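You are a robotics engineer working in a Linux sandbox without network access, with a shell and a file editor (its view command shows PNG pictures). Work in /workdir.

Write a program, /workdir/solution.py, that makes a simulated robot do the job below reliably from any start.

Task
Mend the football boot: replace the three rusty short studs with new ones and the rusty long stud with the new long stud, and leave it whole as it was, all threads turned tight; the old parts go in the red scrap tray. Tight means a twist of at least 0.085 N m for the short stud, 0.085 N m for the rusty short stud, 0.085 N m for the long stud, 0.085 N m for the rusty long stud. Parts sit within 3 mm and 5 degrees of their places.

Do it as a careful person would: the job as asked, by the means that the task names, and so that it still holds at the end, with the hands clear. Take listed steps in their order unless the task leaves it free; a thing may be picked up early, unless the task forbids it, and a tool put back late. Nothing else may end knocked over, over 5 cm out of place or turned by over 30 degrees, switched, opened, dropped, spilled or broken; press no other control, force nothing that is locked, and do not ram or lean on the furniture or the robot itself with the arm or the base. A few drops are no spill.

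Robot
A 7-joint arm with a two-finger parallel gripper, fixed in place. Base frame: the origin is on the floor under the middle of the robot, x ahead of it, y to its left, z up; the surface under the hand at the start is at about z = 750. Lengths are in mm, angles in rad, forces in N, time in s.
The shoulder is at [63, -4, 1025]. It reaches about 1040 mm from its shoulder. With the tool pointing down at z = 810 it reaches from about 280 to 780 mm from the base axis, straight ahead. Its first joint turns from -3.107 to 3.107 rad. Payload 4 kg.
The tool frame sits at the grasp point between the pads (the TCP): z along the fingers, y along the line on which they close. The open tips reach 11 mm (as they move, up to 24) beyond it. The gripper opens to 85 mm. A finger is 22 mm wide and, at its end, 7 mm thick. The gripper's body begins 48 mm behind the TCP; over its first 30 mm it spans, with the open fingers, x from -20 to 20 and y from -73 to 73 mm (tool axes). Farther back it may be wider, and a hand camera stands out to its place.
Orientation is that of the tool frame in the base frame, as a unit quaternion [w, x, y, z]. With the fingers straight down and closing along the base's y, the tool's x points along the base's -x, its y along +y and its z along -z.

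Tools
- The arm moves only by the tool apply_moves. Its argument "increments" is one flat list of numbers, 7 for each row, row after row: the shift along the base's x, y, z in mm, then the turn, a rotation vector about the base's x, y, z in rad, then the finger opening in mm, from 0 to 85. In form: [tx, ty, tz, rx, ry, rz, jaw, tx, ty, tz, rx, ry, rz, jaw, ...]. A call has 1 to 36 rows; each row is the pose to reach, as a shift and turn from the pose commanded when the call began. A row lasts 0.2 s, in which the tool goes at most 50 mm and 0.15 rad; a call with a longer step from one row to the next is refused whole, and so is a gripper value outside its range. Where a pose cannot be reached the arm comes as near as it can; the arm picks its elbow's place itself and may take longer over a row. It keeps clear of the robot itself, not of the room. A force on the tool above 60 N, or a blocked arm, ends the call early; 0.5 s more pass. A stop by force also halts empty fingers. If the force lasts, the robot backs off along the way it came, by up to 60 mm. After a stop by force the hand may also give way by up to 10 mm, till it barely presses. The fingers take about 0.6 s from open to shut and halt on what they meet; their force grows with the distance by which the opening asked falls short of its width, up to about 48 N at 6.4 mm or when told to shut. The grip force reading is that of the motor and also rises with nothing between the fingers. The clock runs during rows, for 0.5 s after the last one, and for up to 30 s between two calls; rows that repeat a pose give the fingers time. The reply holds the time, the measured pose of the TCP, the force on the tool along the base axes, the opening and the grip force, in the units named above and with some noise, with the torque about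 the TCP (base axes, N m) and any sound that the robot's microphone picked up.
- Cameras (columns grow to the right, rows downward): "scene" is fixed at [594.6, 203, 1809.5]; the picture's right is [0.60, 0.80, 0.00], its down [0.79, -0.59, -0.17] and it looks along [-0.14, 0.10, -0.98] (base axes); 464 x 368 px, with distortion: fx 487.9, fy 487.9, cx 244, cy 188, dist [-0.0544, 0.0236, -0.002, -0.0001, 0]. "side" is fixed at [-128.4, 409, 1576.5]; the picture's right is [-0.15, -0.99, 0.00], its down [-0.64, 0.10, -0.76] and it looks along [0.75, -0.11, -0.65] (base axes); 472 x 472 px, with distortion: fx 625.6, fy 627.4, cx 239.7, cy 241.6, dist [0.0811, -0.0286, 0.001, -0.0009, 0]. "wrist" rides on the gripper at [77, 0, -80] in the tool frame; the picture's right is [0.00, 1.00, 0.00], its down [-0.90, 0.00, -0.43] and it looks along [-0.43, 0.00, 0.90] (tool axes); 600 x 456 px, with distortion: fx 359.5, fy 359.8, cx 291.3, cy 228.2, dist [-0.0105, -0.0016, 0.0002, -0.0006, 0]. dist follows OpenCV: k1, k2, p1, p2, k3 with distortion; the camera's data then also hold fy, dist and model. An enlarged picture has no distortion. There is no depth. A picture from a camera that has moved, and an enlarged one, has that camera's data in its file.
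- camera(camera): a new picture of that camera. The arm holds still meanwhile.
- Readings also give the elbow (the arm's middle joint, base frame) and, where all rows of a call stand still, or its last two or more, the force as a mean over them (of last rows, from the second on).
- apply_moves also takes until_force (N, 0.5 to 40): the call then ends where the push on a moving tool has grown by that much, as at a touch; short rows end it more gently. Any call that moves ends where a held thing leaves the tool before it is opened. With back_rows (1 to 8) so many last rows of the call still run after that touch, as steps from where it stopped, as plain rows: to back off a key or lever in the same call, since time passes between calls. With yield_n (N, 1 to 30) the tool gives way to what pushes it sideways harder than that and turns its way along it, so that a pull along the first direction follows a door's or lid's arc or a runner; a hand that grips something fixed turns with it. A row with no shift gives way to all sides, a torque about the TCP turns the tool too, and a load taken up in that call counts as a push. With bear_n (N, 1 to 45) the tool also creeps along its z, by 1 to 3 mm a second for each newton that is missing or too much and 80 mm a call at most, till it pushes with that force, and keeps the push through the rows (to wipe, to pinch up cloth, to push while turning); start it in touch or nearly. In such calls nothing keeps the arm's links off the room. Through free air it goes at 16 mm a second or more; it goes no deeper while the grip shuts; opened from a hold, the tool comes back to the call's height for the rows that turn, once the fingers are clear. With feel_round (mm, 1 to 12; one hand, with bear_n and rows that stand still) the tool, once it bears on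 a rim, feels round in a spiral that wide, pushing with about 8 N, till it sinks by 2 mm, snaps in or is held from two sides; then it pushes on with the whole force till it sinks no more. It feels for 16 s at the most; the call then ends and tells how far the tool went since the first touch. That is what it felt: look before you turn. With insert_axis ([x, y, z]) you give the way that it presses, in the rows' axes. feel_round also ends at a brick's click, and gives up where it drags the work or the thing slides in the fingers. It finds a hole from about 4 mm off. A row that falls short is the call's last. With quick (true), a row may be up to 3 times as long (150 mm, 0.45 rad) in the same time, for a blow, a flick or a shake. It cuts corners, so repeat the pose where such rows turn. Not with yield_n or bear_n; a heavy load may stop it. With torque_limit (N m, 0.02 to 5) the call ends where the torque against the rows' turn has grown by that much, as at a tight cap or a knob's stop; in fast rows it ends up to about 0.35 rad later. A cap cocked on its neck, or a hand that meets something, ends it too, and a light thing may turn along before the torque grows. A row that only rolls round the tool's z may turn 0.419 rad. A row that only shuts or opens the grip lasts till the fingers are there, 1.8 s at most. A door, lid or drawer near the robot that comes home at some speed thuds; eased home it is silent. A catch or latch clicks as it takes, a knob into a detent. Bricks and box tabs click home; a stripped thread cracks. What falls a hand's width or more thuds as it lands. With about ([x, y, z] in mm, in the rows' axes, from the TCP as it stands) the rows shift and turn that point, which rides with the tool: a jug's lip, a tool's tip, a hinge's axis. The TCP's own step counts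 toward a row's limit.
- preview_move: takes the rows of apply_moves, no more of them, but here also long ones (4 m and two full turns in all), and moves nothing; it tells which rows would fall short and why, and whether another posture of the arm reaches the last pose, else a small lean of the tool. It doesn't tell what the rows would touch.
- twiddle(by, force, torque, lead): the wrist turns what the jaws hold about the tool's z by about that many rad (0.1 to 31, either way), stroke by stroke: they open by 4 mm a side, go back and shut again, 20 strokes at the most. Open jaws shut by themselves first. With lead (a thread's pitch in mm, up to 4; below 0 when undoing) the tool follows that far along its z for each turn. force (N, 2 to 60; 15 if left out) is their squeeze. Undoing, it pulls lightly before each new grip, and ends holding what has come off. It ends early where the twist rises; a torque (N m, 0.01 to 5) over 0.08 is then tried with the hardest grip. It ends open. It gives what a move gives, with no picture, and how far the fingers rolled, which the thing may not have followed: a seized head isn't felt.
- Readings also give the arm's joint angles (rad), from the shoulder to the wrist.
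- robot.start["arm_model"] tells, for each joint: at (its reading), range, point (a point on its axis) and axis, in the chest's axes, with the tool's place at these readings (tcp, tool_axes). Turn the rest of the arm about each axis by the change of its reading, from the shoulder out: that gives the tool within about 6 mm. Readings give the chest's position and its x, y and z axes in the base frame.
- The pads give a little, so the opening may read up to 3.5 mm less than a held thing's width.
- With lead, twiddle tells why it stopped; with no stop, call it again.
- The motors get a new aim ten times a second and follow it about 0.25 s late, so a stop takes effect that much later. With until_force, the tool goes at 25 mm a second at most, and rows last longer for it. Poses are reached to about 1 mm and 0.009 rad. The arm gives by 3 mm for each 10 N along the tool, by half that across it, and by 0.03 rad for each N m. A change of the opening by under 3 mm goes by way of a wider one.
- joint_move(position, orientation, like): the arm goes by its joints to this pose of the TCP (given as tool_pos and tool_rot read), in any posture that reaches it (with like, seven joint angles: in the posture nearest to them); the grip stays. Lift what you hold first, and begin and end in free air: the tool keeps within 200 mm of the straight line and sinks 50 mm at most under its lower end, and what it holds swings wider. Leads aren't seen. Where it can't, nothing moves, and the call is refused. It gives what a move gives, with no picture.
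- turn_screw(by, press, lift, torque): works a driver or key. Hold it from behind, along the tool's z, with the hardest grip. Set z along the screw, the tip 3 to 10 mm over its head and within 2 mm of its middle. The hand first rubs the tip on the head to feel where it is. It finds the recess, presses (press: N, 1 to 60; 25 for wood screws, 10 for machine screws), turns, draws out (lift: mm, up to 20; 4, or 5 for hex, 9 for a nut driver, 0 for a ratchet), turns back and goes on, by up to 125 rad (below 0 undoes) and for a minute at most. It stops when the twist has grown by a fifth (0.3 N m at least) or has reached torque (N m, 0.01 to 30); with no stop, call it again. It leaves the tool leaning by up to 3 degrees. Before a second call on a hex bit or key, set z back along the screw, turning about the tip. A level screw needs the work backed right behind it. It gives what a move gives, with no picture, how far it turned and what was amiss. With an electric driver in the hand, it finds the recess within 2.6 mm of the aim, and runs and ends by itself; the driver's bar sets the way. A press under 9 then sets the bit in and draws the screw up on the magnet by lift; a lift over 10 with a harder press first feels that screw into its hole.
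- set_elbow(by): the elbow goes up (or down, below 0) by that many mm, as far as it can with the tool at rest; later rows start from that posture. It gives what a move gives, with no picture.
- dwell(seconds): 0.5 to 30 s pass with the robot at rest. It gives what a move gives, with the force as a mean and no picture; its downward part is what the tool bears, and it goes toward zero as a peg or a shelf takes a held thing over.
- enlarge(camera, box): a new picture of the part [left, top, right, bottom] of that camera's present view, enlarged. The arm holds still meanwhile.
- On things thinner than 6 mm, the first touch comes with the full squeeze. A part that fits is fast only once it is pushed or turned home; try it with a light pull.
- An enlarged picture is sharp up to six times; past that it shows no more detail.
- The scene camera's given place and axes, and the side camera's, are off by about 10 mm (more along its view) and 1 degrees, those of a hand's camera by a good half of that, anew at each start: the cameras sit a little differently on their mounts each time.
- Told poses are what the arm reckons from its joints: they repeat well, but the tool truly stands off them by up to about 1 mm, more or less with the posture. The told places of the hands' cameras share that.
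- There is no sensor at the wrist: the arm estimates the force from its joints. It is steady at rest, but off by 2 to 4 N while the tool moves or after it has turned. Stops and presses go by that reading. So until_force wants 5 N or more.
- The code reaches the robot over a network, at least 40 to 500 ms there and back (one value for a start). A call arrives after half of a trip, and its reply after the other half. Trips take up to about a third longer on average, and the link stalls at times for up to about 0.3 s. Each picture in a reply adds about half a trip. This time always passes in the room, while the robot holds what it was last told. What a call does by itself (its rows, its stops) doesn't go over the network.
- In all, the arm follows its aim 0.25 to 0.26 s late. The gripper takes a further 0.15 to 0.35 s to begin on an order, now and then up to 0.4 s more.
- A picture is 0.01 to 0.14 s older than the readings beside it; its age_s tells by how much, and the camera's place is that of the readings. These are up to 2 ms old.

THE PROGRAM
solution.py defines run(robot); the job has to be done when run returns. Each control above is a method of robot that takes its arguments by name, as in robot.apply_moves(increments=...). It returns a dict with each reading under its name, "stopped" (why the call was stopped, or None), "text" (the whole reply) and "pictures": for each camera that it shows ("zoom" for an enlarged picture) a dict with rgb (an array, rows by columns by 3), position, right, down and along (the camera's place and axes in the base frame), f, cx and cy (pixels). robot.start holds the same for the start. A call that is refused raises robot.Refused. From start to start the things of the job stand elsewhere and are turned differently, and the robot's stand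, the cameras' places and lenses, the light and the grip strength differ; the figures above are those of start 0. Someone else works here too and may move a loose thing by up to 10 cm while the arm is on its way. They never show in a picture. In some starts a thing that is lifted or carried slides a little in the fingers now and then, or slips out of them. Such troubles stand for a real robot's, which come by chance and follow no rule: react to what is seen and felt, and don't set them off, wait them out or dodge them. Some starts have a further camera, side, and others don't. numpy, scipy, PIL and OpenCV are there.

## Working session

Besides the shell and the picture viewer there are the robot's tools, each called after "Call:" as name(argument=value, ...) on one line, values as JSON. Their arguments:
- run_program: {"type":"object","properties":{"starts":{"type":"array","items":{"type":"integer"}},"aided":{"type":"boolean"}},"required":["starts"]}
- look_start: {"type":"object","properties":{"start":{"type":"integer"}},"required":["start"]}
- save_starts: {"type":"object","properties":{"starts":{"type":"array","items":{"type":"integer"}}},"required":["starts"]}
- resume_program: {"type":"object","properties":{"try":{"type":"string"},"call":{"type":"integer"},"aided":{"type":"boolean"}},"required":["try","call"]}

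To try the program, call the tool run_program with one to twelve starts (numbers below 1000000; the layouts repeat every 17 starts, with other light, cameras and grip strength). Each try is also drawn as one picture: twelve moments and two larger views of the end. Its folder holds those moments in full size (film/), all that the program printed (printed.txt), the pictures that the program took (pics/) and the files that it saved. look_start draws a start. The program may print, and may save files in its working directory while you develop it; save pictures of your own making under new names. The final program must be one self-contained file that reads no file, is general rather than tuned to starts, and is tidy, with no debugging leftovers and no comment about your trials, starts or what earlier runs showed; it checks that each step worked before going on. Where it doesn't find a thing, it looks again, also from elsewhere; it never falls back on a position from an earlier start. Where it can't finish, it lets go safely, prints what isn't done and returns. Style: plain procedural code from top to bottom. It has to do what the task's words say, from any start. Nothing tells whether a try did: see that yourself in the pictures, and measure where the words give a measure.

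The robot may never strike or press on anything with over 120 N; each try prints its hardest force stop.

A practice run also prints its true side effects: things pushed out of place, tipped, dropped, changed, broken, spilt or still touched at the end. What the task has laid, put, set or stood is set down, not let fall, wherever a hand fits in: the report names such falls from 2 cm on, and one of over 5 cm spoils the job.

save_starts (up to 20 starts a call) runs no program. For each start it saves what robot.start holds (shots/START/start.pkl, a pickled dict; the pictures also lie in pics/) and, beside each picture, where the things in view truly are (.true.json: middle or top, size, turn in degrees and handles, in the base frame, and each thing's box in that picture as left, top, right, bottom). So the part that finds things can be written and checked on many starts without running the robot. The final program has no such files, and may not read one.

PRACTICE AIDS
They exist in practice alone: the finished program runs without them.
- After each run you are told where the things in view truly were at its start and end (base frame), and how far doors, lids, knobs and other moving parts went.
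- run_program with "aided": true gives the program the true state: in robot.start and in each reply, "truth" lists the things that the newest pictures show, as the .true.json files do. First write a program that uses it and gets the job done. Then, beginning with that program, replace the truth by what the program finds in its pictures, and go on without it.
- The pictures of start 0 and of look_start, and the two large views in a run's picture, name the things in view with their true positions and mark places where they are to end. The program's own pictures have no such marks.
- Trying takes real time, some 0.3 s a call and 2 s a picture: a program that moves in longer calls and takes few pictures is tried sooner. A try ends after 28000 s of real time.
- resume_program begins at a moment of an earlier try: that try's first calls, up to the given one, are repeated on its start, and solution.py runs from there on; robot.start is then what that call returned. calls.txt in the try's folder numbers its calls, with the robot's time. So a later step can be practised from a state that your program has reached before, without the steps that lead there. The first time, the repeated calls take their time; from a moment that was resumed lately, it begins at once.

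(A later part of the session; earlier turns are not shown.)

Call:
run_program(starts=[56,57,58,59,60,61,62,63,64,65,66,67], aided=false)

```text
start 56: the program ran to its end; ended at 2946 s after 738 calls; force stops 0; side effects: none; picture: runs/022_start56/film.png
truly, at the start (base frame, mm): short stud middle [560.0, -185.0, 761.0], turned 59.0 degrees; short stud middle [609.0, 119.0, 775.0], turned -84.0 degrees; short stud middle [599.0, -136.0, 918.0], turned 0.0 degrees; short stud middle [642.0, 84.0, 775.0], turned -84.0 degrees; long stud middle [668.0, 125.0, 778.0], turned -84.0 degrees; long stud middle [649.0, -6.0, 922.0], turned 0.0 degrees; rusty short stud middle [605.0, -188.0, 918.0], turned 0.0 degrees; rusty short stud middle [651.0, -188.0, 918.0], turned 0.0 degrees; rusty short stud middle [657.0, -136.0, 918.0], turned 0.0 degrees; rusty long stud middle [606.0, -6.0, 922.0], turned 0.0 degrees; scrap tray top [632.0, -305.0, 754.0], turned -90.0 degrees
truly, at the end (base frame, mm): short stud middle [657.0, -136.0, 918.0], turned 20.0 degrees; short stud middle [651.0, -188.0, 918.0], turned -50.0 degrees; short stud middle [599.0, -136.0, 918.0], turned 0.0 degrees; short stud middle [605.0, -188.0, 918.0], turned 9.0 degrees; long stud middle [607.0, -6.0, 922.0], turned -42.0 degrees; long stud middle [649.0, -6.0, 922.0], turned 0.0 degrees; rusty short stud middle [646.0, -294.0, 762.0], turned 15.0 degrees; rusty short stud middle [602.0, -315.0, 765.0], turned 89.0 degrees; rusty short stud middle [630.0, -332.0, 763.0], turned -34.0 degrees; rusty long stud middle [669.0, -313.0, 768.0], turned -147.0 degrees; scrap tray top [634.0, -306.0, 754.0], turned -90.0 degrees; conditioner bottle pump middle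 [740.0, -219.0, 897.0], slid to -0.0 (shut 0.0, open 11.0); water mister trigger middle [635.0, 183.0, 915.0], turned to -0.0 degrees (shut 0.0, open 22.0); lid middle [740.0, -46.0, 838.0], turned 90.0 degrees; lid middle [739.0, -91.0, 811.0], turned 90.0 degrees; lid middle [737.0, -131.0, 811.0], turned 90.0 degrees
truly, parts that move: conditioner bottle pump slides from 0 (shut) to 11 (open) mm: -0 at the start, -0 to -0 on the way, -0 at the end; water mister trigger turns from 0 (shut) to 22 (open) degrees: -0 at the start, -0 to -0 on the way, -0 at the end; amber soap bottle pump slides from 0 (shut) to 11 (open) mm: -0 at the start, -0 to -0 on the way, -0 at the end; acetone dish pump slides from 0 (shut) to 6 (open) mm: -0 at the start, -0 to -0 on the way, -0 at the end; white foam cleaner bottle pump slides from 0 (shut) to 11 (open) mm: -0 at the start, -0 to -0 on the way, -0 at the end

start 57: the program ran to its end; ended at 3230 s after 847 calls; force stops 0; side effects: none; picture: runs/022_start57/film.png
truly, at the start (base frame, mm): short stud middle [527.0, -217.0, 761.0], turned -111.0 degrees; short stud middle [607.0, 62.0, 775.0], turned -96.0 degrees; short stud middle [599.0, -186.0, 918.0], turned 0.0 degrees; short stud middle [633.0, 22.0, 775.0], turned -96.0 degrees; long stud middle [666.0, 57.0, 778.0], turned -96.0 degrees; long stud middle [650.0, -56.0, 922.0], turned 0.0 degrees; rusty short stud middle [605.0, -238.0, 918.0], turned 0.0 degrees; rusty short stud middle [651.0, -238.0, 918.0], turned 0.0 degrees; rusty short stud middle [657.0, -186.0, 918.0], turned 0.0 degrees; rusty long stud middle [607.0, -56.0, 922.0], turned 0.0 degrees; scrap tray top [538.0, -308.0, 754.0], turned -169.0 degrees
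truly, at the end (base frame, mm): short stud middle [605.0, -238.0, 918.0], turned -48.0 degrees; short stud middle [651.0, -238.0, 918.0], turned -61.0 degrees; short stud middle [599.0, -186.0, 918.0], turned 0.0 degrees; short stud middle [657.0, -186.0, 918.0], turned -177.0 degrees; long stud middle [607.0, -56.0, 922.0], turned -130.0 degrees; long stud middle [650.0, -56.0, 922.0], turned 0.0 degrees; rusty short stud middle [550.0, -314.0, 765.0], turned 86.0 degrees; rusty short stud middle [506.0, -292.0, 763.0], turned 105.0 degrees; rusty short stud middle [537.0, -341.0, 765.0], turned -6.0 degrees; rusty long stud middle [544.0, -296.0, 762.0], turned 55.0 degrees; scrap tray top [539.0, -308.0, 754.0], turned -169.0 degrees; water mister trigger middle [635.0, 133.0, 915.0], turned to -0.0 degrees (shut 0.0, open 22.0); red scrap tray middle [539.0, -308.0, 764.0], turned -169.0 degrees; conditioner bottle pump middle [740.0, -269.0, 897.0], slid to -0.0 (shut 0.0, open 11.0); lid middle [741.0, -96.0, 838.0], turned 90.0 degrees; stud rack middle [620.0, 42.0, 760.0], turned -96.0 degrees
truly, parts that move: conditioner bottle pump slides from 0 (shut) to 11 (open) mm: -0 at the start, -0 to -0 on the way, -0 at the end; water mister trigger turns from 0 (shut) to 22 (open) degrees: -0 at the start, -0 to -0 on the way, -0 at the end; white foam cleaner bottle pump slides from 0 (shut) to 11 (open) mm: -0 at the start, -0 to -0 on the way, -0 at the end; amber soap bottle pump slides from 0 (shut) to 11 (open) mm: -0 at the start, -0 to -0 on the way, -0 at the end; acetone dish pump slides from 0 (shut) to 6 (open) mm: -0 at the start, -0 to -0 on the way, -0 at the end
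put in: the hand finds no room
put in: the hand finds no room

start 58: the program ran to its end; ended at 3065 s after 733 calls; force stops 0; side effects: none; picture: runs/022_start58/film.png
truly, at the start (base frame, mm): short stud middle [462.0, 199.0, 761.0], turned 159.0 degrees; short stud middle [556.0, 175.0, 775.0], turned -87.0 degrees; short stud middle [549.0, -86.0, 918.0], turned 0.0 degrees; short stud middle [588.0, 139.0, 775.0], turned -87.0 degrees; long stud middle [616.0, 179.0, 778.0], turned -87.0 degrees; long stud middle [599.0, 44.0, 922.0], turned 0.0 degrees; rusty short stud middle [555.0, -138.0, 918.0], turned 0.0 degrees; rusty short stud middle [601.0, -138.0, 918.0], turned 0.0 degrees; rusty short stud middle [607.0, -86.0, 918.0], turned 0.0 degrees; rusty long stud middle [556.0, 44.0, 922.0], turned 0.0 degrees; scrap tray top [444.0, -51.0, 754.0], turned 133.0 degrees; conditioner bottle pump middle [690.0, -169.0, 897.0], slid to -0.0 (shut 0.0, open 11.0); water mister trigger middle [585.0, 233.0, 915.0], turned to -0.0 degrees (shut 0.0, open 22.0); red scrap tray middle [444.0, -51.0, 764.0], turned 133.0 degrees; lid middle [690.0, 4.0, 838.0], turned 90.0 degrees; lid middle [723.0, 121.0, 901.0], turned 15.0 degrees
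truly, at the end (base frame, mm): short stud middle [607.0, -86.0, 918.0], turned -180.0 degrees; short stud middle [555.0, -138.0, 918.0], turned -99.0 degrees; short stud middle [549.0, -86.0, 918.0], turned 0.0 degrees; short stud middle [601.0, -138.0, 918.0], turned -32.0 degrees; long stud middle [557.0, 44.0, 922.0], turned 81.0 degrees; long stud middle [599.0, 44.0, 922.0], turned 0.0 degrees; rusty short stud middle [418.0, -67.0, 765.0], turned 140.0 degrees; rusty short stud middle [463.0, -19.0, 765.0], turned 148.0 degrees; rusty short stud middle [426.0, -27.0, 763.0], turned 63.0 degrees; rusty long stud middle [442.0, -57.0, 762.0], turned 164.0 degrees; scrap tray top [444.0, -51.0, 754.0], turned 133.0 degrees; red scrap tray middle [444.0, -51.0, 764.0], turned 133.0 degrees; water mister trigger middle [585.0, 233.0, 915.0], turned to -0.0 degrees (shut 0.0, open 22.0); conditioner bottle pump middle [690.0, -169.0, 897.0], slid to -0.0 (shut 0.0, open 11.0); lid middle [690.0, 4.0, 838.0], turned 90.0 degrees; stud rack middle [568.0, 155.0, 760.0], turned -86.0 degrees
truly, parts that move: conditioner bottle pump slides from 0 (shut) to 11 (open) mm: -0 at the start, -0 to -0 on the way, -0 at the end; water mister trigger turns from 0 (shut) to 22 (open) degrees: -0 at the start, -0 to -0 on the way, -0 at the end; amber soap bottle pump slides from 0 (shut) to 11 (open) mm: -0 at the start, -0 to -0 on the way, -0 at the end; acetone dish pump slides from 0 (shut) to 6 (open) mm: -0 at the start, -0 to -0 on the way, -0 at the end; white foam cleaner bottle pump slides from 0 (shut) to 11 (open) mm: -0 at the start, -0 to -0 on the way, -0 at the end

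start 59: the program ran to its end; ended at 7029 s after 2508 calls; force stops 0; side effects: none; picture: runs/022_start59/film.png
truly, at the start (base frame, mm): short stud middle [480.0, -210.0, 761.0], turned -65.0 degrees; short stud middle [561.0, 60.0, 775.0], turned -93.0 degrees; short stud middle [549.0, -186.0, 918.0], turned 0.0 degrees; short stud middle [589.0, 21.0, 775.0], turned -93.0 degrees; long stud middle [621.0, 57.0, 778.0], turned -93.0 degrees; long stud middle [600.0, -56.0, 922.0], turned 0.0 degrees; rusty short stud middle [555.0, -238.0, 918.0], turned 0.0 degrees; rusty short stud middle [601.0, -238.0, 918.0], turned 0.0 degrees; rusty short stud middle [607.0, -186.0, 918.0], turned 0.0 degrees; rusty long stud middle [557.0, -56.0, 922.0], turned 0.0 degrees; scrap tray top [589.0, -323.0, 754.0], turned -179.0 degrees; conditioner bottle pump middle [690.0, -269.0, 897.0], slid to -0.0 (shut 0.0, open 11.0); white foam cleaner bottle pump middle [720.0, -396.0, 947.0], slid to -0.0 (shut 0.0, open 11.0)
truly, at the end (base frame, mm): short stud middle [555.0, -238.0, 918.0], turned -100.0 degrees; short stud middle [601.0, -238.0, 918.0], turned -61.0 degrees; short stud middle [549.0, -186.0, 918.0], turned 0.0 degrees; short stud middle [639.0, -197.0, 758.0], turned 151.0 degrees; long stud middle [557.0, -56.0, 922.0], turned -111.0 degrees; long stud middle [600.0, -56.0, 922.0], turned 0.0 degrees; rusty short stud middle [585.0, -362.0, 762.0], turned -27.0 degrees; rusty short stud middle [582.0, -337.0, 762.0], turned 15.0 degrees; rusty short stud middle [586.0, -302.0, 763.0], turned -30.0 degrees; rusty long stud middle [611.0, -348.0, 768.0], turned 146.0 degrees; scrap tray top [590.0, -323.0, 754.0],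 turned -179.0 degrees; water mister trigger middle [585.0, 133.0, 915.0], turned to -0.0 degrees (shut 0.0, open 22.0); conditioner bottle pump middle [690.0, -269.0, 897.0], slid to -0.0 (shut 0.0, open 11.0); lid middle [691.0, -96.0, 838.0], turned 90.0 degrees; lid middle [689.0, -141.0, 811.0], turned 90.0 degrees; lid middle [687.0, -181.0, 811.0], turned 90.0 degrees
truly, parts that move: conditioner bottle pump slides from 0 (shut) to 11 (open) mm: -0 at the start, -0 to -0 on the way, -0 at the end; white foam cleaner bottle pump slides from 0 (shut) to 11 (open) mm: -0 at the start, -0 to -0 on the way, -0 at the end; water mister trigger turns from 0 (shut) to 22 (open) degrees: -0 at the start, -0 to -0 on the way, -0 at the end; amber soap bottle pump slides from 0 (shut) to 11 (open) mm: -0 at the start, -0 to -0 on the way, -0 at the end; acetone dish pump slides from 0 (shut) to 6 (open) mm: -0 at the start, -0 to -0 on the way, -0 at the end
put in: the fingers do not hold the stud
put in: the thread has not taken
put in: the fingers do not hold the stud
put in: the stud that is wanted is nowhere in sight
put in: the stud that is wanted is nowhere in sight
put in: the stud that is wanted is nowhere in sight
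put in: the stud that is wanted is nowhere in sight
Not done for the short stud's socket at [ 607. -186.  921.]: it has no tight new stud.

start 60: the program ran to its end; ended at 2783 s after 736 calls; force stops 0; side effects: none; picture: runs/022_start60/film.png
truly, at the start (base frame, mm): short stud middle [549.0, 118.0, 761.0], turned -103.0 degrees; short stud middle [617.0, 124.0, 775.0], turned -90.0 degrees; short stud middle [599.0, -136.0, 918.0], turned 0.0 degrees; short stud middle [647.0, 86.0, 775.0], turned -90.0 degrees; long stud middle [677.0, 124.0, 778.0], turned -90.0 degrees; long stud middle [650.0, -6.0, 922.0], turned 0.0 degrees; rusty short stud middle [605.0, -188.0, 918.0], turned 0.0 degrees; rusty short stud middle [651.0, -188.0, 918.0], turned 0.0 degrees; rusty short stud middle [657.0, -136.0, 918.0], turned 0.0 degrees; rusty long stud middle [607.0, -6.0, 922.0], turned 0.0 degrees; scrap tray top [509.0, -202.0, 754.0], turned -33.0 degrees; red scrap tray middle [509.0, -202.0, 764.0], turned -33.0 degrees
truly, at the end (base frame, mm): short stud middle [657.0, -136.0, 918.0], turned -100.0 degrees; short stud middle [651.0, -188.0, 918.0], turned -38.0 degrees; short stud middle [599.0, -136.0, 918.0], turned 0.0 degrees; short stud middle [605.0, -188.0, 918.0], turned 11.0 degrees; long stud middle [607.0, -6.0, 922.0], turned -119.0 degrees; long stud middle [650.0, -6.0, 922.0], turned 0.0 degrees; rusty short stud middle [526.0, -191.0, 762.0], turned -35.0 degrees; rusty short stud middle [504.0, -219.0, 765.0], turned 4.0 degrees; rusty short stud middle [503.0, -192.0, 765.0], turned 37.0 degrees; rusty long stud middle [518.0, -164.0, 768.0], turned -80.0 degrees; scrap tray top [509.0, -202.0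, 754.0], turned -33.0 degrees; water mister trigger middle [635.0, 183.0, 915.0], turned to -0.0 degrees (shut 0.0, open 22.0); red scrap tray middle [509.0, -202.0, 764.0], turned -33.0 degrees; lid middle [741.0, -46.0, 838.0], turned 90.0 degrees; conditioner bottle pump middle [740.0, -219.0, 897.0], slid to -0.0 (shut 0.0, open 11.0); amber soap bottle pump middle [738.0, 130.0, 907.0], slid to -0.0 (shut 0.0, open 11.0)
truly, parts that move: conditioner bottle pump slides from 0 (shut) to 11 (open) mm: -0 at the start, -0 to -0 on the way, -0 at the end; water mister trigger turns from 0 (shut) to 22 (open) degrees: -0 at the start, -0 to -0 on the way, -0 at the end; amber soap bottle pump slides from 0 (shut) to 11 (open) mm: -0 at the start, -0 to -0 on the way, -0 at the end; white foam cleaner bottle pump slides from 0 (shut) to 11 (open) mm: -0 at the start, -0 to -0 on the way, -0 at the end; acetone dish pump slides from 0 (shut) to 6 (open) mm: -0 at the start, -0 to -0 on the way, -0 at the end

start 61: the program ran to its end; ended at 3023 s after 801 calls; force stops 0; side effects: none; picture: runs/022_start61/film.png
truly, at the start (base frame, mm): short stud middle [502.0, 103.0, 761.0], turned -80.0 degrees; short stud middle [570.0, 107.0, 775.0], turned -93.0 degrees; short stud middle [549.0, -136.0, 918.0], turned 0.0 degrees; short stud middle [598.0, 67.0, 775.0], turned -93.0 degrees; long stud middle [630.0, 104.0, 778.0], turned -93.0 degrees; long stud middle [600.0, -6.0, 922.0], turned 0.0 degrees; rusty short stud middle [555.0, -188.0, 918.0], turned 0.0 degrees; rusty short stud middle [601.0, -188.0, 918.0], turned 0.0 degrees; rusty short stud middle [607.0, -136.0, 918.0], turned 0.0 degrees; rusty long stud middle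 [557.0, -6.0, 922.0], turned 0.0 degrees; scrap tray top [465.0, -194.0, 754.0], turned 66.0 degrees
truly, at the end (base frame, mm): short stud middle [601.0, -188.0, 918.0], turned -53.0 degrees; short stud middle [555.0, -188.0, 918.0], turned -111.0 degrees; short stud middle [549.0, -136.0, 918.0], turned 0.0 degrees; short stud middle [607.0, -136.0, 918.0], turned -74.0 degrees; long stud middle [557.0, -6.0, 922.0], turned -129.0 degrees; long stud middle [600.0, -6.0, 922.0], turned 0.0 degrees; rusty short stud middle [458.0, -168.0, 765.0], turned -23.0 degrees; rusty short stud middle [433.0, -198.0, 763.0], turned 177.0 degrees; rusty short stud middle [473.0, -197.0, 763.0], turned 86.0 degrees; rusty long stud middle [471.0, -224.0, 768.0], turned 0.0 degrees; scrap tray top [465.0, -194.0, 754.0], turned 66.0 degrees; red scrap tray middle [465.0, -194.0, 764.0], turned 66.0 degrees; conditioner bottle pump middle [690.0, -219.0, 897.0], slid to -0.0 (shut 0.0, open 11.0); water mister trigger middle [585.0, 183.0, 915.0], turned to -0.0 degrees (shut 0.0, open 22.0); lid middle [691.0, -46.0, 838.0], turned 90.0 degrees; lid middle [687.0, -131.0, 811.0], turned 90.0 degrees
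truly, parts that move: conditioner bottle pump slides from 0 (shut) to 11 (open) mm: -0 at the start, -0 to -0 on the way, -0 at the end; white foam cleaner bottle pump slides from 0 (shut) to 11 (open) mm: -0 at the start, -0 to -0 on the way, -0 at the end; acetone dish pump slides from 0 (shut) to 6 (open) mm: -0 at the start, -0 to -0 on the way, -0 at the end; water mister trigger turns from 0 (shut) to 22 (open) degrees: -0 at the start, -0 to -0 on the way, -0 at the end; amber soap bottle pump slides from 0 (shut) to 11 (open) mm: -0 at the start, -0 to -0 on the way, -0 at the end

start 62: the program ran to its end; ended at 3194 s after 776 calls; force stops 0; side effects: none; picture: runs/022_start62/film.png
truly, at the start (base frame, mm): short stud middle [596.0, 134.0, 759.0], turned -110.0 degrees; short stud middle [658.0, 221.0, 775.0], turned -90.0 degrees; short stud middle [649.0, -36.0, 918.0], turned 0.0 degrees; short stud middle [688.0, 183.0, 775.0], turned -90.0 degrees; long stud middle [718.0, 221.0, 778.0], turned -90.0 degrees; long stud middle [699.0, 94.0, 922.0], turned 0.0 degrees; rusty short stud middle [655.0, -88.0, 918.0], turned 0.0 degrees; rusty short stud middle [701.0, -88.0, 918.0], turned 0.0 degrees; rusty short stud middle [707.0, -36.0, 918.0], turned 0.0 degrees; rusty long stud middle [656.0, 94.0, 922.0], turned 0.0 degrees; scrap tray top [682.0, -205.0, 754.0], turned -90.0 degrees
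truly, at the end (base frame, mm): short stud middle [701.0, -88.0, 918.0], turned -179.0 degrees; short stud middle [655.0, -88.0, 918.0], turned -42.0 degrees; short stud middle [649.0, -36.0, 918.0], turned 0.0 degrees; short stud middle [707.0, -36.0, 918.0], turned -77.0 degrees; long stud middle [656.0, 94.0, 922.0], turned -71.0 degrees; long stud middle [699.0, 94.0, 922.0], turned 0.0 degrees; rusty short stud middle [666.0, -194.0, 765.0], turned 42.0 degrees; rusty short stud middle [670.0, -217.0, 763.0], turned -175.0 degrees; rusty short stud middle [646.0, -214.0, 765.0], turned 101.0 degrees; rusty long stud middle [702.0, -205.0, 762.0], turned 73.0 degrees; scrap tray top [683.0, -205.0, 754.0], turned -90.0 degrees; water mister trigger middle [685.0, 283.0, 915.0], turned to -0.0 degrees (shut 0.0, open 22.0); conditioner bottle pump middle [790.0, -119.0, 897.0], slid to -0.0 (shut 0.0, open 11.0); lid middle [790.0, 54.0, 838.0], turned 90.0 degrees; lid middle [789.0, 9.0, 811.0], turned 90.0 degrees; lid middle [787.0, -31.0, 811.0], turned 90.0 degrees
truly, parts that move: conditioner bottle pump slides from 0 (shut) to 11 (open) mm: -0 at the start, -0 to -0 on the way, -0 at the end; water mister trigger turns from 0 (shut) to 22 (open) degrees: -0 at the start, -0 to -0 on the way, -0 at the end; white foam cleaner bottle pump slides from 0 (shut) to 11 (open) mm: -0 at the start, -0 to -0 on the way, -0 at the end; amber soap bottle pump slides from 0 (shut) to 11 (open) mm: -0 at the start, -0 to -0 on the way, -0 at the end; acetone dish pump slides from 0 (shut) to 6 (open) mm: -0 at the start, -0 to -0 on the way, -0 at the end

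start 63: the program ran to its end; ended at 7054 s after 2970 calls; force stops 0; side effects: none; picture: runs/022_start63/film.png
truly, at the start (base frame, mm): short stud middle [618.0, -54.0, 761.0], turned 86.0 degrees; short stud middle [667.0, 124.0, 775.0], turned -90.0 degrees; short stud middle [649.0, -136.0, 918.0], turned 0.0 degrees; short stud middle [697.0, 86.0, 775.0], turned -90.0 degrees; long stud middle [727.0, 124.0, 778.0], turned -90.0 degrees; long stud middle [700.0, -6.0, 922.0], turned 0.0 degrees; rusty short stud middle [655.0, -188.0, 918.0], turned 0.0 degrees; rusty short stud middle [701.0, -188.0, 918.0], turned 0.0 degrees; rusty short stud middle [707.0, -136.0, 918.0], turned 0.0 degrees; rusty long stud middle [657.0, -6.0, 922.0], turned 0.0 degrees; scrap tray top [563.0, -169.0, 754.0], turned 59.0 degrees; water mister trigger middle [685.0, 183.0, 915.0], turned to -0.0 degrees (shut 0.0, open 22.0); red scrap tray middle [563.0, -169.0, 764.0], turned 59.0 degrees; lid middle [791.0, -46.0, 838.0], turned 90.0 degrees; amber soap bottle pump middle [788.0, 130.0, 907.0], slid to -0.0 (shut 0.0, open 11.0); conditioner bottle pump middle [790.0, -219.0, 897.0], slid to -0.0 (shut 0.0, open 11.0)
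truly, at the end (base frame, mm): short stud middle [655.0, -188.0, 918.0], turned 130.0 degrees; short stud middle [701.0, -188.0, 918.0], turned -40.0 degrees; short stud middle [649.0, -136.0, 918.0], turned 0.0 degrees; short stud middle [734.0, -35.0, 758.0], turned 1.0 degrees; long stud middle [657.0, -6.0, 922.0], turned -129.0 degrees; long stud middle [700.0, -6.0, 922.0], turned 0.0 degrees; rusty short stud middle [546.0, -161.0, 765.0], turned 42.0 degrees; rusty short stud middle [574.0, -161.0, 763.0], turned -170.0 degrees; rusty short stud middle [558.0, -192.0, 765.0], turned -21.0 degrees; rusty long stud middle [547.0, -133.0, 768.0], turned -16.0 degrees; scrap tray top [563.0, -169.0, 754.0], turned 59.0 degrees; red scrap tray middle [563.0, -169.0, 764.0], turned 59.0 degrees; conditioner bottle pump middle [790.0, -219.0, 897.0], slid to -0.0 (shut 0.0, open 11.0); water mister trigger middle [685.0, 183.0, 915.0], turned to -0.0 degrees (shut 0.0, open 22.0); lid middle [791.0, -46.0, 838.0], turned 90.0 degrees; lid middle [789.0, -91.0, 811.0], turned 90.0 degrees
truly, parts that move: water mister trigger turns from 0 (shut) to 22 (open) degrees: -0 at the start, -0 to -0 on the way, -0 at the end; amber soap bottle pump slides from 0 (shut) to 11 (open) mm: -0 at the start, -0 to -0 on the way, -0 at the end; conditioner bottle pump slides from 0 (shut) to 11 (open) mm: -0 at the start, -0 to -0 on the way, -0 at the end; acetone dish pump slides from 0 (shut) to 6 (open) mm: -0 at the start, -0 to -0 on the way, -0 at the end; white foam cleaner bottle pump slides from 0 (shut) to 11 (open) mm: -0 at the start, -0 to -0 on the way, -0 at the end
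put in: the fingers do not hold the stud
put in: the stud that is wanted is nowhere in sight
put in: the stud that is wanted is nowhere in sight
put in: the stud that is wanted is nowhere in sight
put in: the stud that is wanted is nowhere in sight
put in: the stud that is wanted is nowhere in sight
Not done for the short stud's socket at [ 707. -136.  920.]: it has no tight new stud.

start 64: the program ran to its end; ended at 3957 s after 1169 calls; force stops 0; side effects: none; picture: runs/022_start64/film.png
truly, at the start (base frame, mm): short stud middle [506.0, -296.0, 761.0], turned -50.0 degrees; short stud middle [618.0, 23.0, 775.0], turned -96.0 degrees; short stud middle [599.0, -236.0, 918.0], turned 0.0 degrees; short stud middle [644.0, -18.0, 775.0], turned -96.0 degrees; long stud middle [677.0, 17.0, 778.0], turned -96.0 degrees; long stud middle [650.0, -106.0, 922.0], turned 0.0 degrees; rusty short stud middle [605.0, -288.0, 918.0], turned 0.0 degrees; rusty short stud middle [651.0, -288.0, 918.0], turned 0.0 degrees; rusty short stud middle [657.0, -236.0, 918.0], turned 0.0 degrees; rusty long stud middle [607.0, -106.0, 922.0], turned 0.0 degrees; scrap tray top [632.0, -405.0, 754.0], turned -90.0 degrees; water mister trigger middle [635.0, 83.0, 915.0], turned to -0.0 degrees (shut 0.0, open 22.0)
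truly, at the end (base frame, mm): short stud middle [605.0, -288.0, 918.0], turned 60.0 degrees; short stud middle [651.0, -288.0, 918.0], turned -89.0 degrees; short stud middle [599.0, -236.0, 918.0], turned 0.0 degrees; short stud middle [657.0, -236.0, 918.0], turned -50.0 degrees; long stud middle [607.0, -106.0, 922.0], turned -111.0 degrees; long stud middle [650.0, -106.0, 922.0], turned 0.0 degrees; rusty short stud middle [624.0, -405.0, 763.0], turned 67.0 degrees; rusty short stud middle [652.0, -400.0, 765.0], turned -154.0 degrees; rusty short stud middle [601.0, -416.0, 765.0], turned 82.0 degrees; rusty long stud middle [646.0, -427.0, 762.0], turned 168.0 degrees; scrap tray top [634.0, -406.0, 754.0], turned -90.0 degrees; water mister trigger middle [635.0, 83.0, 915.0], turned to -0.0 degrees (shut 0.0, open 22.0); conditioner bottle pump middle [740.0, -319.0, 897.0], slid to -0.0 (shut 0.0, open 11.0); lid middle [741.0, -146.0, 838.0], turned 90.0 degrees; lid middle [739.0, -191.0, 811.0], turned 90.0 degrees; lid middle [737.0, -231.0, 811.0], turned 90.0 degrees
truly, parts that move: water mister trigger turns from 0 (shut) to 22 (open) degrees: -0 at the start, -0 to -0 on the way, -0 at the end; conditioner bottle pump slides from 0 (shut) to 11 (open) mm: -0 at the start, -0 to -0 on the way, -0 at the end; white foam cleaner bottle pump slides from 0 (shut) to 11 (open) mm: -0 at the start, -0 to -0 on the way, -0 at the end; amber soap bottle pump slides from 0 (shut) to 11 (open) mm: -0 at the start, -0 to -0 on the way, -0 at the end; acetone dish pump slides from 0 (shut) to 6 (open) mm: -0 at the start, -0 to -0 on the way, -0 at the end
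put in: the thread has not taken
put in: the thread has not taken
put in: the stud does not find the socket
put in: the stud does not find the socket

start 65: the program ran to its end; ended at 2804 s after 683 calls; force stops 0; side effects: none; picture: runs/022_start65/film.png
truly, at the start (base frame, mm): short stud middle [543.0, 53.0, 761.0], turned 156.0 degrees; short stud middle [661.0, 216.0, 775.0], turned -80.0 degrees; short stud middle [649.0, -36.0, 918.0], turned 0.0 degrees; short stud middle [697.0, 184.0, 775.0], turned -80.0 degrees; long stud middle [720.0, 226.0, 778.0], turned -80.0 degrees; long stud middle [699.0, 94.0, 922.0], turned 0.0 degrees; rusty short stud middle [655.0, -88.0, 918.0], turned 0.0 degrees; rusty short stud middle [701.0, -88.0, 918.0], turned 0.0 degrees; rusty short stud middle [707.0, -36.0, 918.0], turned 0.0 degrees; rusty long stud middle [656.0, 94.0, 922.0], turned 0.0 degrees; scrap tray top [675.0, -165.0, 754.0], turned 68.0 degrees
truly, at the end (base frame, mm): short stud middle [701.0, -88.0, 918.0], turned -160.0 degrees; short stud middle [707.0, -36.0, 918.0], turned -90.0 degrees; short stud middle [649.0, -36.0, 918.0], turned 0.0 degrees; short stud middle [655.0, -88.0, 918.0], turned -20.0 degrees; long stud middle [656.0, 94.0, 922.0], turned -81.0 degrees; long stud middle [699.0, 94.0, 922.0], turned 0.0 degrees; rusty short stud middle [642.0, -162.0, 763.0], turned -105.0 degrees; rusty short stud middle [671.0, -195.0, 763.0], turned 171.0 degrees; rusty short stud middle [686.0, -179.0, 762.0], turned 130.0 degrees; rusty long stud middle [677.0, -162.0, 762.0], turned -19.0 degrees; scrap tray top [674.0, -164.0, 754.0], turned 68.0 degrees; water mister trigger middle [685.0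, 283.0, 915.0], turned to -0.0 degrees (shut 0.0, open 22.0); conditioner bottle pump middle [790.0, -119.0, 897.0], slid to -0.0 (shut 0.0, open 11.0); lid middle [790.0, 54.0, 838.0], turned 90.0 degrees; lid middle [789.0, 9.0, 811.0], turned 90.0 degrees; lid middle [787.0, -31.0, 811.0], turned 90.0 degrees
truly, parts that move: conditioner bottle pump slides from 0 (shut) to 11 (open) mm: -0 at the start, -0 to -0 on the way, -0 at the end; water mister trigger turns from 0 (shut) to 22 (open) degrees: -0 at the start, -0 to -0 on the way, -0 at the end; white foam cleaner bottle pump slides from 0 (shut) to 11 (open) mm: -0 at the start, -0 to -0 on the way, -0 at the end; amber soap bottle pump slides from 0 (shut) to 11 (open) mm: -0 at the start, -0 to -0 on the way, -0 at the end; acetone dish pump slides from 0 (shut) to 6 (open) mm: -0 at the start, -0 to -0 on the way, -0 at the end

start 66: the program ran to its end; ended at 3099 s after 738 calls; force stops 0; side effects: none; picture: runs/022_start66/film.png
truly, at the start (base frame, mm): short stud middle [446.0, -27.0, 761.0], turned -17.0 degrees; short stud middle [567.0, 174.0, 775.0], turned -90.0 degrees; short stud middle [549.0, -86.0, 918.0], turned 0.0 degrees; short stud middle [597.0, 136.0, 775.0], turned -90.0 degrees; long stud middle [627.0, 174.0, 778.0], turned -90.0 degrees; long stud middle [599.0, 44.0, 922.0], turned 0.0 degrees; rusty short stud middle [555.0, -138.0, 918.0], turned 0.0 degrees; rusty short stud middle [601.0, -138.0, 918.0], turned 0.0 degrees; rusty short stud middle [607.0, -86.0, 918.0], turned 0.0 degrees; rusty long stud middle [556.0, 44.0, 922.0], turned 0.0 degrees; scrap tray top [582.0, -255.0, 754.0], turned -90.0 degrees; conditioner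 bottle pump middle [690.0, -169.0, 897.0], slid to -0.0 (shut 0.0, open 11.0)
truly, at the end (base frame, mm): short stud middle [601.0, -138.0, 918.0], turned 70.0 degrees; short stud middle [607.0, -86.0, 918.0], turned -27.0 degrees; short stud middle [549.0, -86.0, 918.0], turned 0.0 degrees; short stud middle [555.0, -138.0, 918.0], turned 1.0 degrees; long stud middle [556.0, 44.0, 922.0], turned -127.0 degrees; long stud middle [599.0, 44.0, 922.0], turned 0.0 degrees; rusty short stud middle [549.0, -258.0, 765.0], turned 92.0 degrees; rusty short stud middle [575.0, -266.0, 765.0], turned 3.0 degrees; rusty short stud middle [578.0, -236.0, 763.0], turned 151.0 degrees; rusty long stud middle [617.0, -264.0, 768.0], turned 35.0 degrees; scrap tray top [583.0, -255.0, 754.0], turned -90.0 degrees; water mister trigger middle [585.0, 233.0, 915.0], turned to -0.0 degrees (shut 0.0, open 22.0); conditioner bottle pump middle [690.0, -169.0, 897.0], slid to -0.0 (shut 0.0, open 11.0); lid middle [690.0, 4.0, 838.0], turned 90.0 degrees; lid middle [689.0, -41.0, 811.0], turned 90.0 degrees; lid middle [687.0, -81.0, 811.0], turned 90.0 degrees
truly, parts that move: conditioner bottle pump slides from 0 (shut) to 11 (open) mm: -0 at the start, -0 to -0 on the way, -0 at the end; water mister trigger turns from 0 (shut) to 22 (open) degrees: -0 at the start, -0 to -0 on the way, -0 at the end; amber soap bottle pump slides from 0 (shut) to 11 (open) mm: -0 at the start, -0 to -0 on the way, -0 at the end; acetone dish pump slides from 0 (shut) to 6 (open) mm: -0 at the start, -0 to -0 on the way, -0 at the end; white foam cleaner bottle pump slides from 0 (shut) to 11 (open) mm: -0 at the start, -0 to -0 on the way, -0 at the end

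start 67: the program ran to its end; ended at 2861 s after 696 calls; force stops 0; side effects: none; picture: runs/022_start67/film.png
truly, at the start (base frame, mm): short stud middle [545.0, 7.0, 761.0], turned -171.0 degrees; short stud middle [606.0, 126.0, 775.0], turned -87.0 degrees; short stud middle [599.0, -136.0, 918.0], turned 0.0 degrees; short stud middle [638.0, 90.0, 775.0], turned -87.0 degrees; long stud middle [666.0, 130.0, 778.0], turned -87.0 degrees; long stud middle [650.0, -6.0, 922.0], turned 0.0 degrees; rusty short stud middle [605.0, -188.0, 918.0], turned 0.0 degrees; rusty short stud middle [651.0, -188.0, 918.0], turned 0.0 degrees; rusty short stud middle [657.0, -136.0, 918.0], turned 0.0 degrees; rusty long stud middle [607.0, -6.0, 922.0], turned 0.0 degrees; scrap tray top [506.0, -116.0, 754.0], turned 29.0 degrees
truly, at the end (base frame, mm): short stud middle [605.0, -188.0, 918.0], turned -169.0 degrees; short stud middle [657.0, -136.0, 918.0], turned -100.0 degrees; short stud middle [599.0, -136.0, 918.0], turned 0.0 degrees; short stud middle [651.0, -188.0, 918.0], turned 9.0 degrees; long stud middle [607.0, -6.0, 922.0], turned -40.0 degrees; long stud middle [650.0, -6.0, 922.0], turned 0.0 degrees; rusty short stud middle [493.0, -118.0, 765.0], turned -45.0 degrees; rusty short stud middle [527.0, -138.0, 765.0], turned -136.0 degrees; rusty short stud middle [499.0, -85.0, 765.0], turned 19.0 degrees; rusty long stud middle [474.0, -98.0, 768.0], turned 12.0 degrees; scrap tray top [506.0, -116.0, 754.0], turned 29.0 degrees; red scrap tray middle [506.0, -116.0, 764.0], turned 29.0 degrees; water mister trigger middle [635.0, 183.0, 915.0], turned to -0.0 degrees (shut 0.0, open 22.0); conditioner bottle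 pump middle [740.0, -219.0, 897.0], slid to -0.0 (shut 0.0, open 11.0); lid middle [741.0, -46.0, 838.0], turned 90.0 degrees; lid middle [739.0, -91.0, 811.0], turned 90.0 degrees
truly, parts that move: conditioner bottle pump slides from 0 (shut) to 11 (open) mm: -0 at the start, -0 to -0 on the way, -0 at the end; water mister trigger turns from 0 (shut) to 22 (open) degrees: -0 at the start, -0 to -0 on the way, -0 at the end; white foam cleaner bottle pump slides from 0 (shut) to 11 (open) mm: -0 at the start, -0 to -0 on the way, -0 at the end; amber soap bottle pump slides from 0 (shut) to 11 (open) mm: -0 at the start, -0 to -0 on the way, -0 at the end; acetone dish pump slides from 0 (shut) to 6 (open) mm: -0 at the start, -0 to -0 on the way, -0 at the end
```

```bash
cd /workdir; ls runs/022_start59 runs/022_start59/film; ls runs/022_start59/pics | wc -l; sed -n 1,5p runs/022_start59/calls.txt | cut -c1-400; grep -n -i "left\|slip\|thud\|stopped\|sound" runs/022_start59/calls.txt | cut -c1-260 | head -40; echo; grep -n -i "left\|slip\|thud\|stopped\|sound" runs/022_start63/calls.txt | cut -c1-260 | head -40
```

```text
runs/022_start59:
calls.txt
film
film.png
pics
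printed.txt
solution.py

runs/022_start59/film:
00_0s.png
01_72s.png
02_201s.png
03_594s.png
04_1268s.png
05_1780s.png
06_2479s.png
07_3397s.png
08_4629s.png
09_5416s.png
10_6328s.png
11_7029s.png
2094
1 1.6 s apply_moves
2 3.0 s apply_moves
3 3.6 s camera
4 13.4 s joint_move
5 15.1 s apply_moves
```

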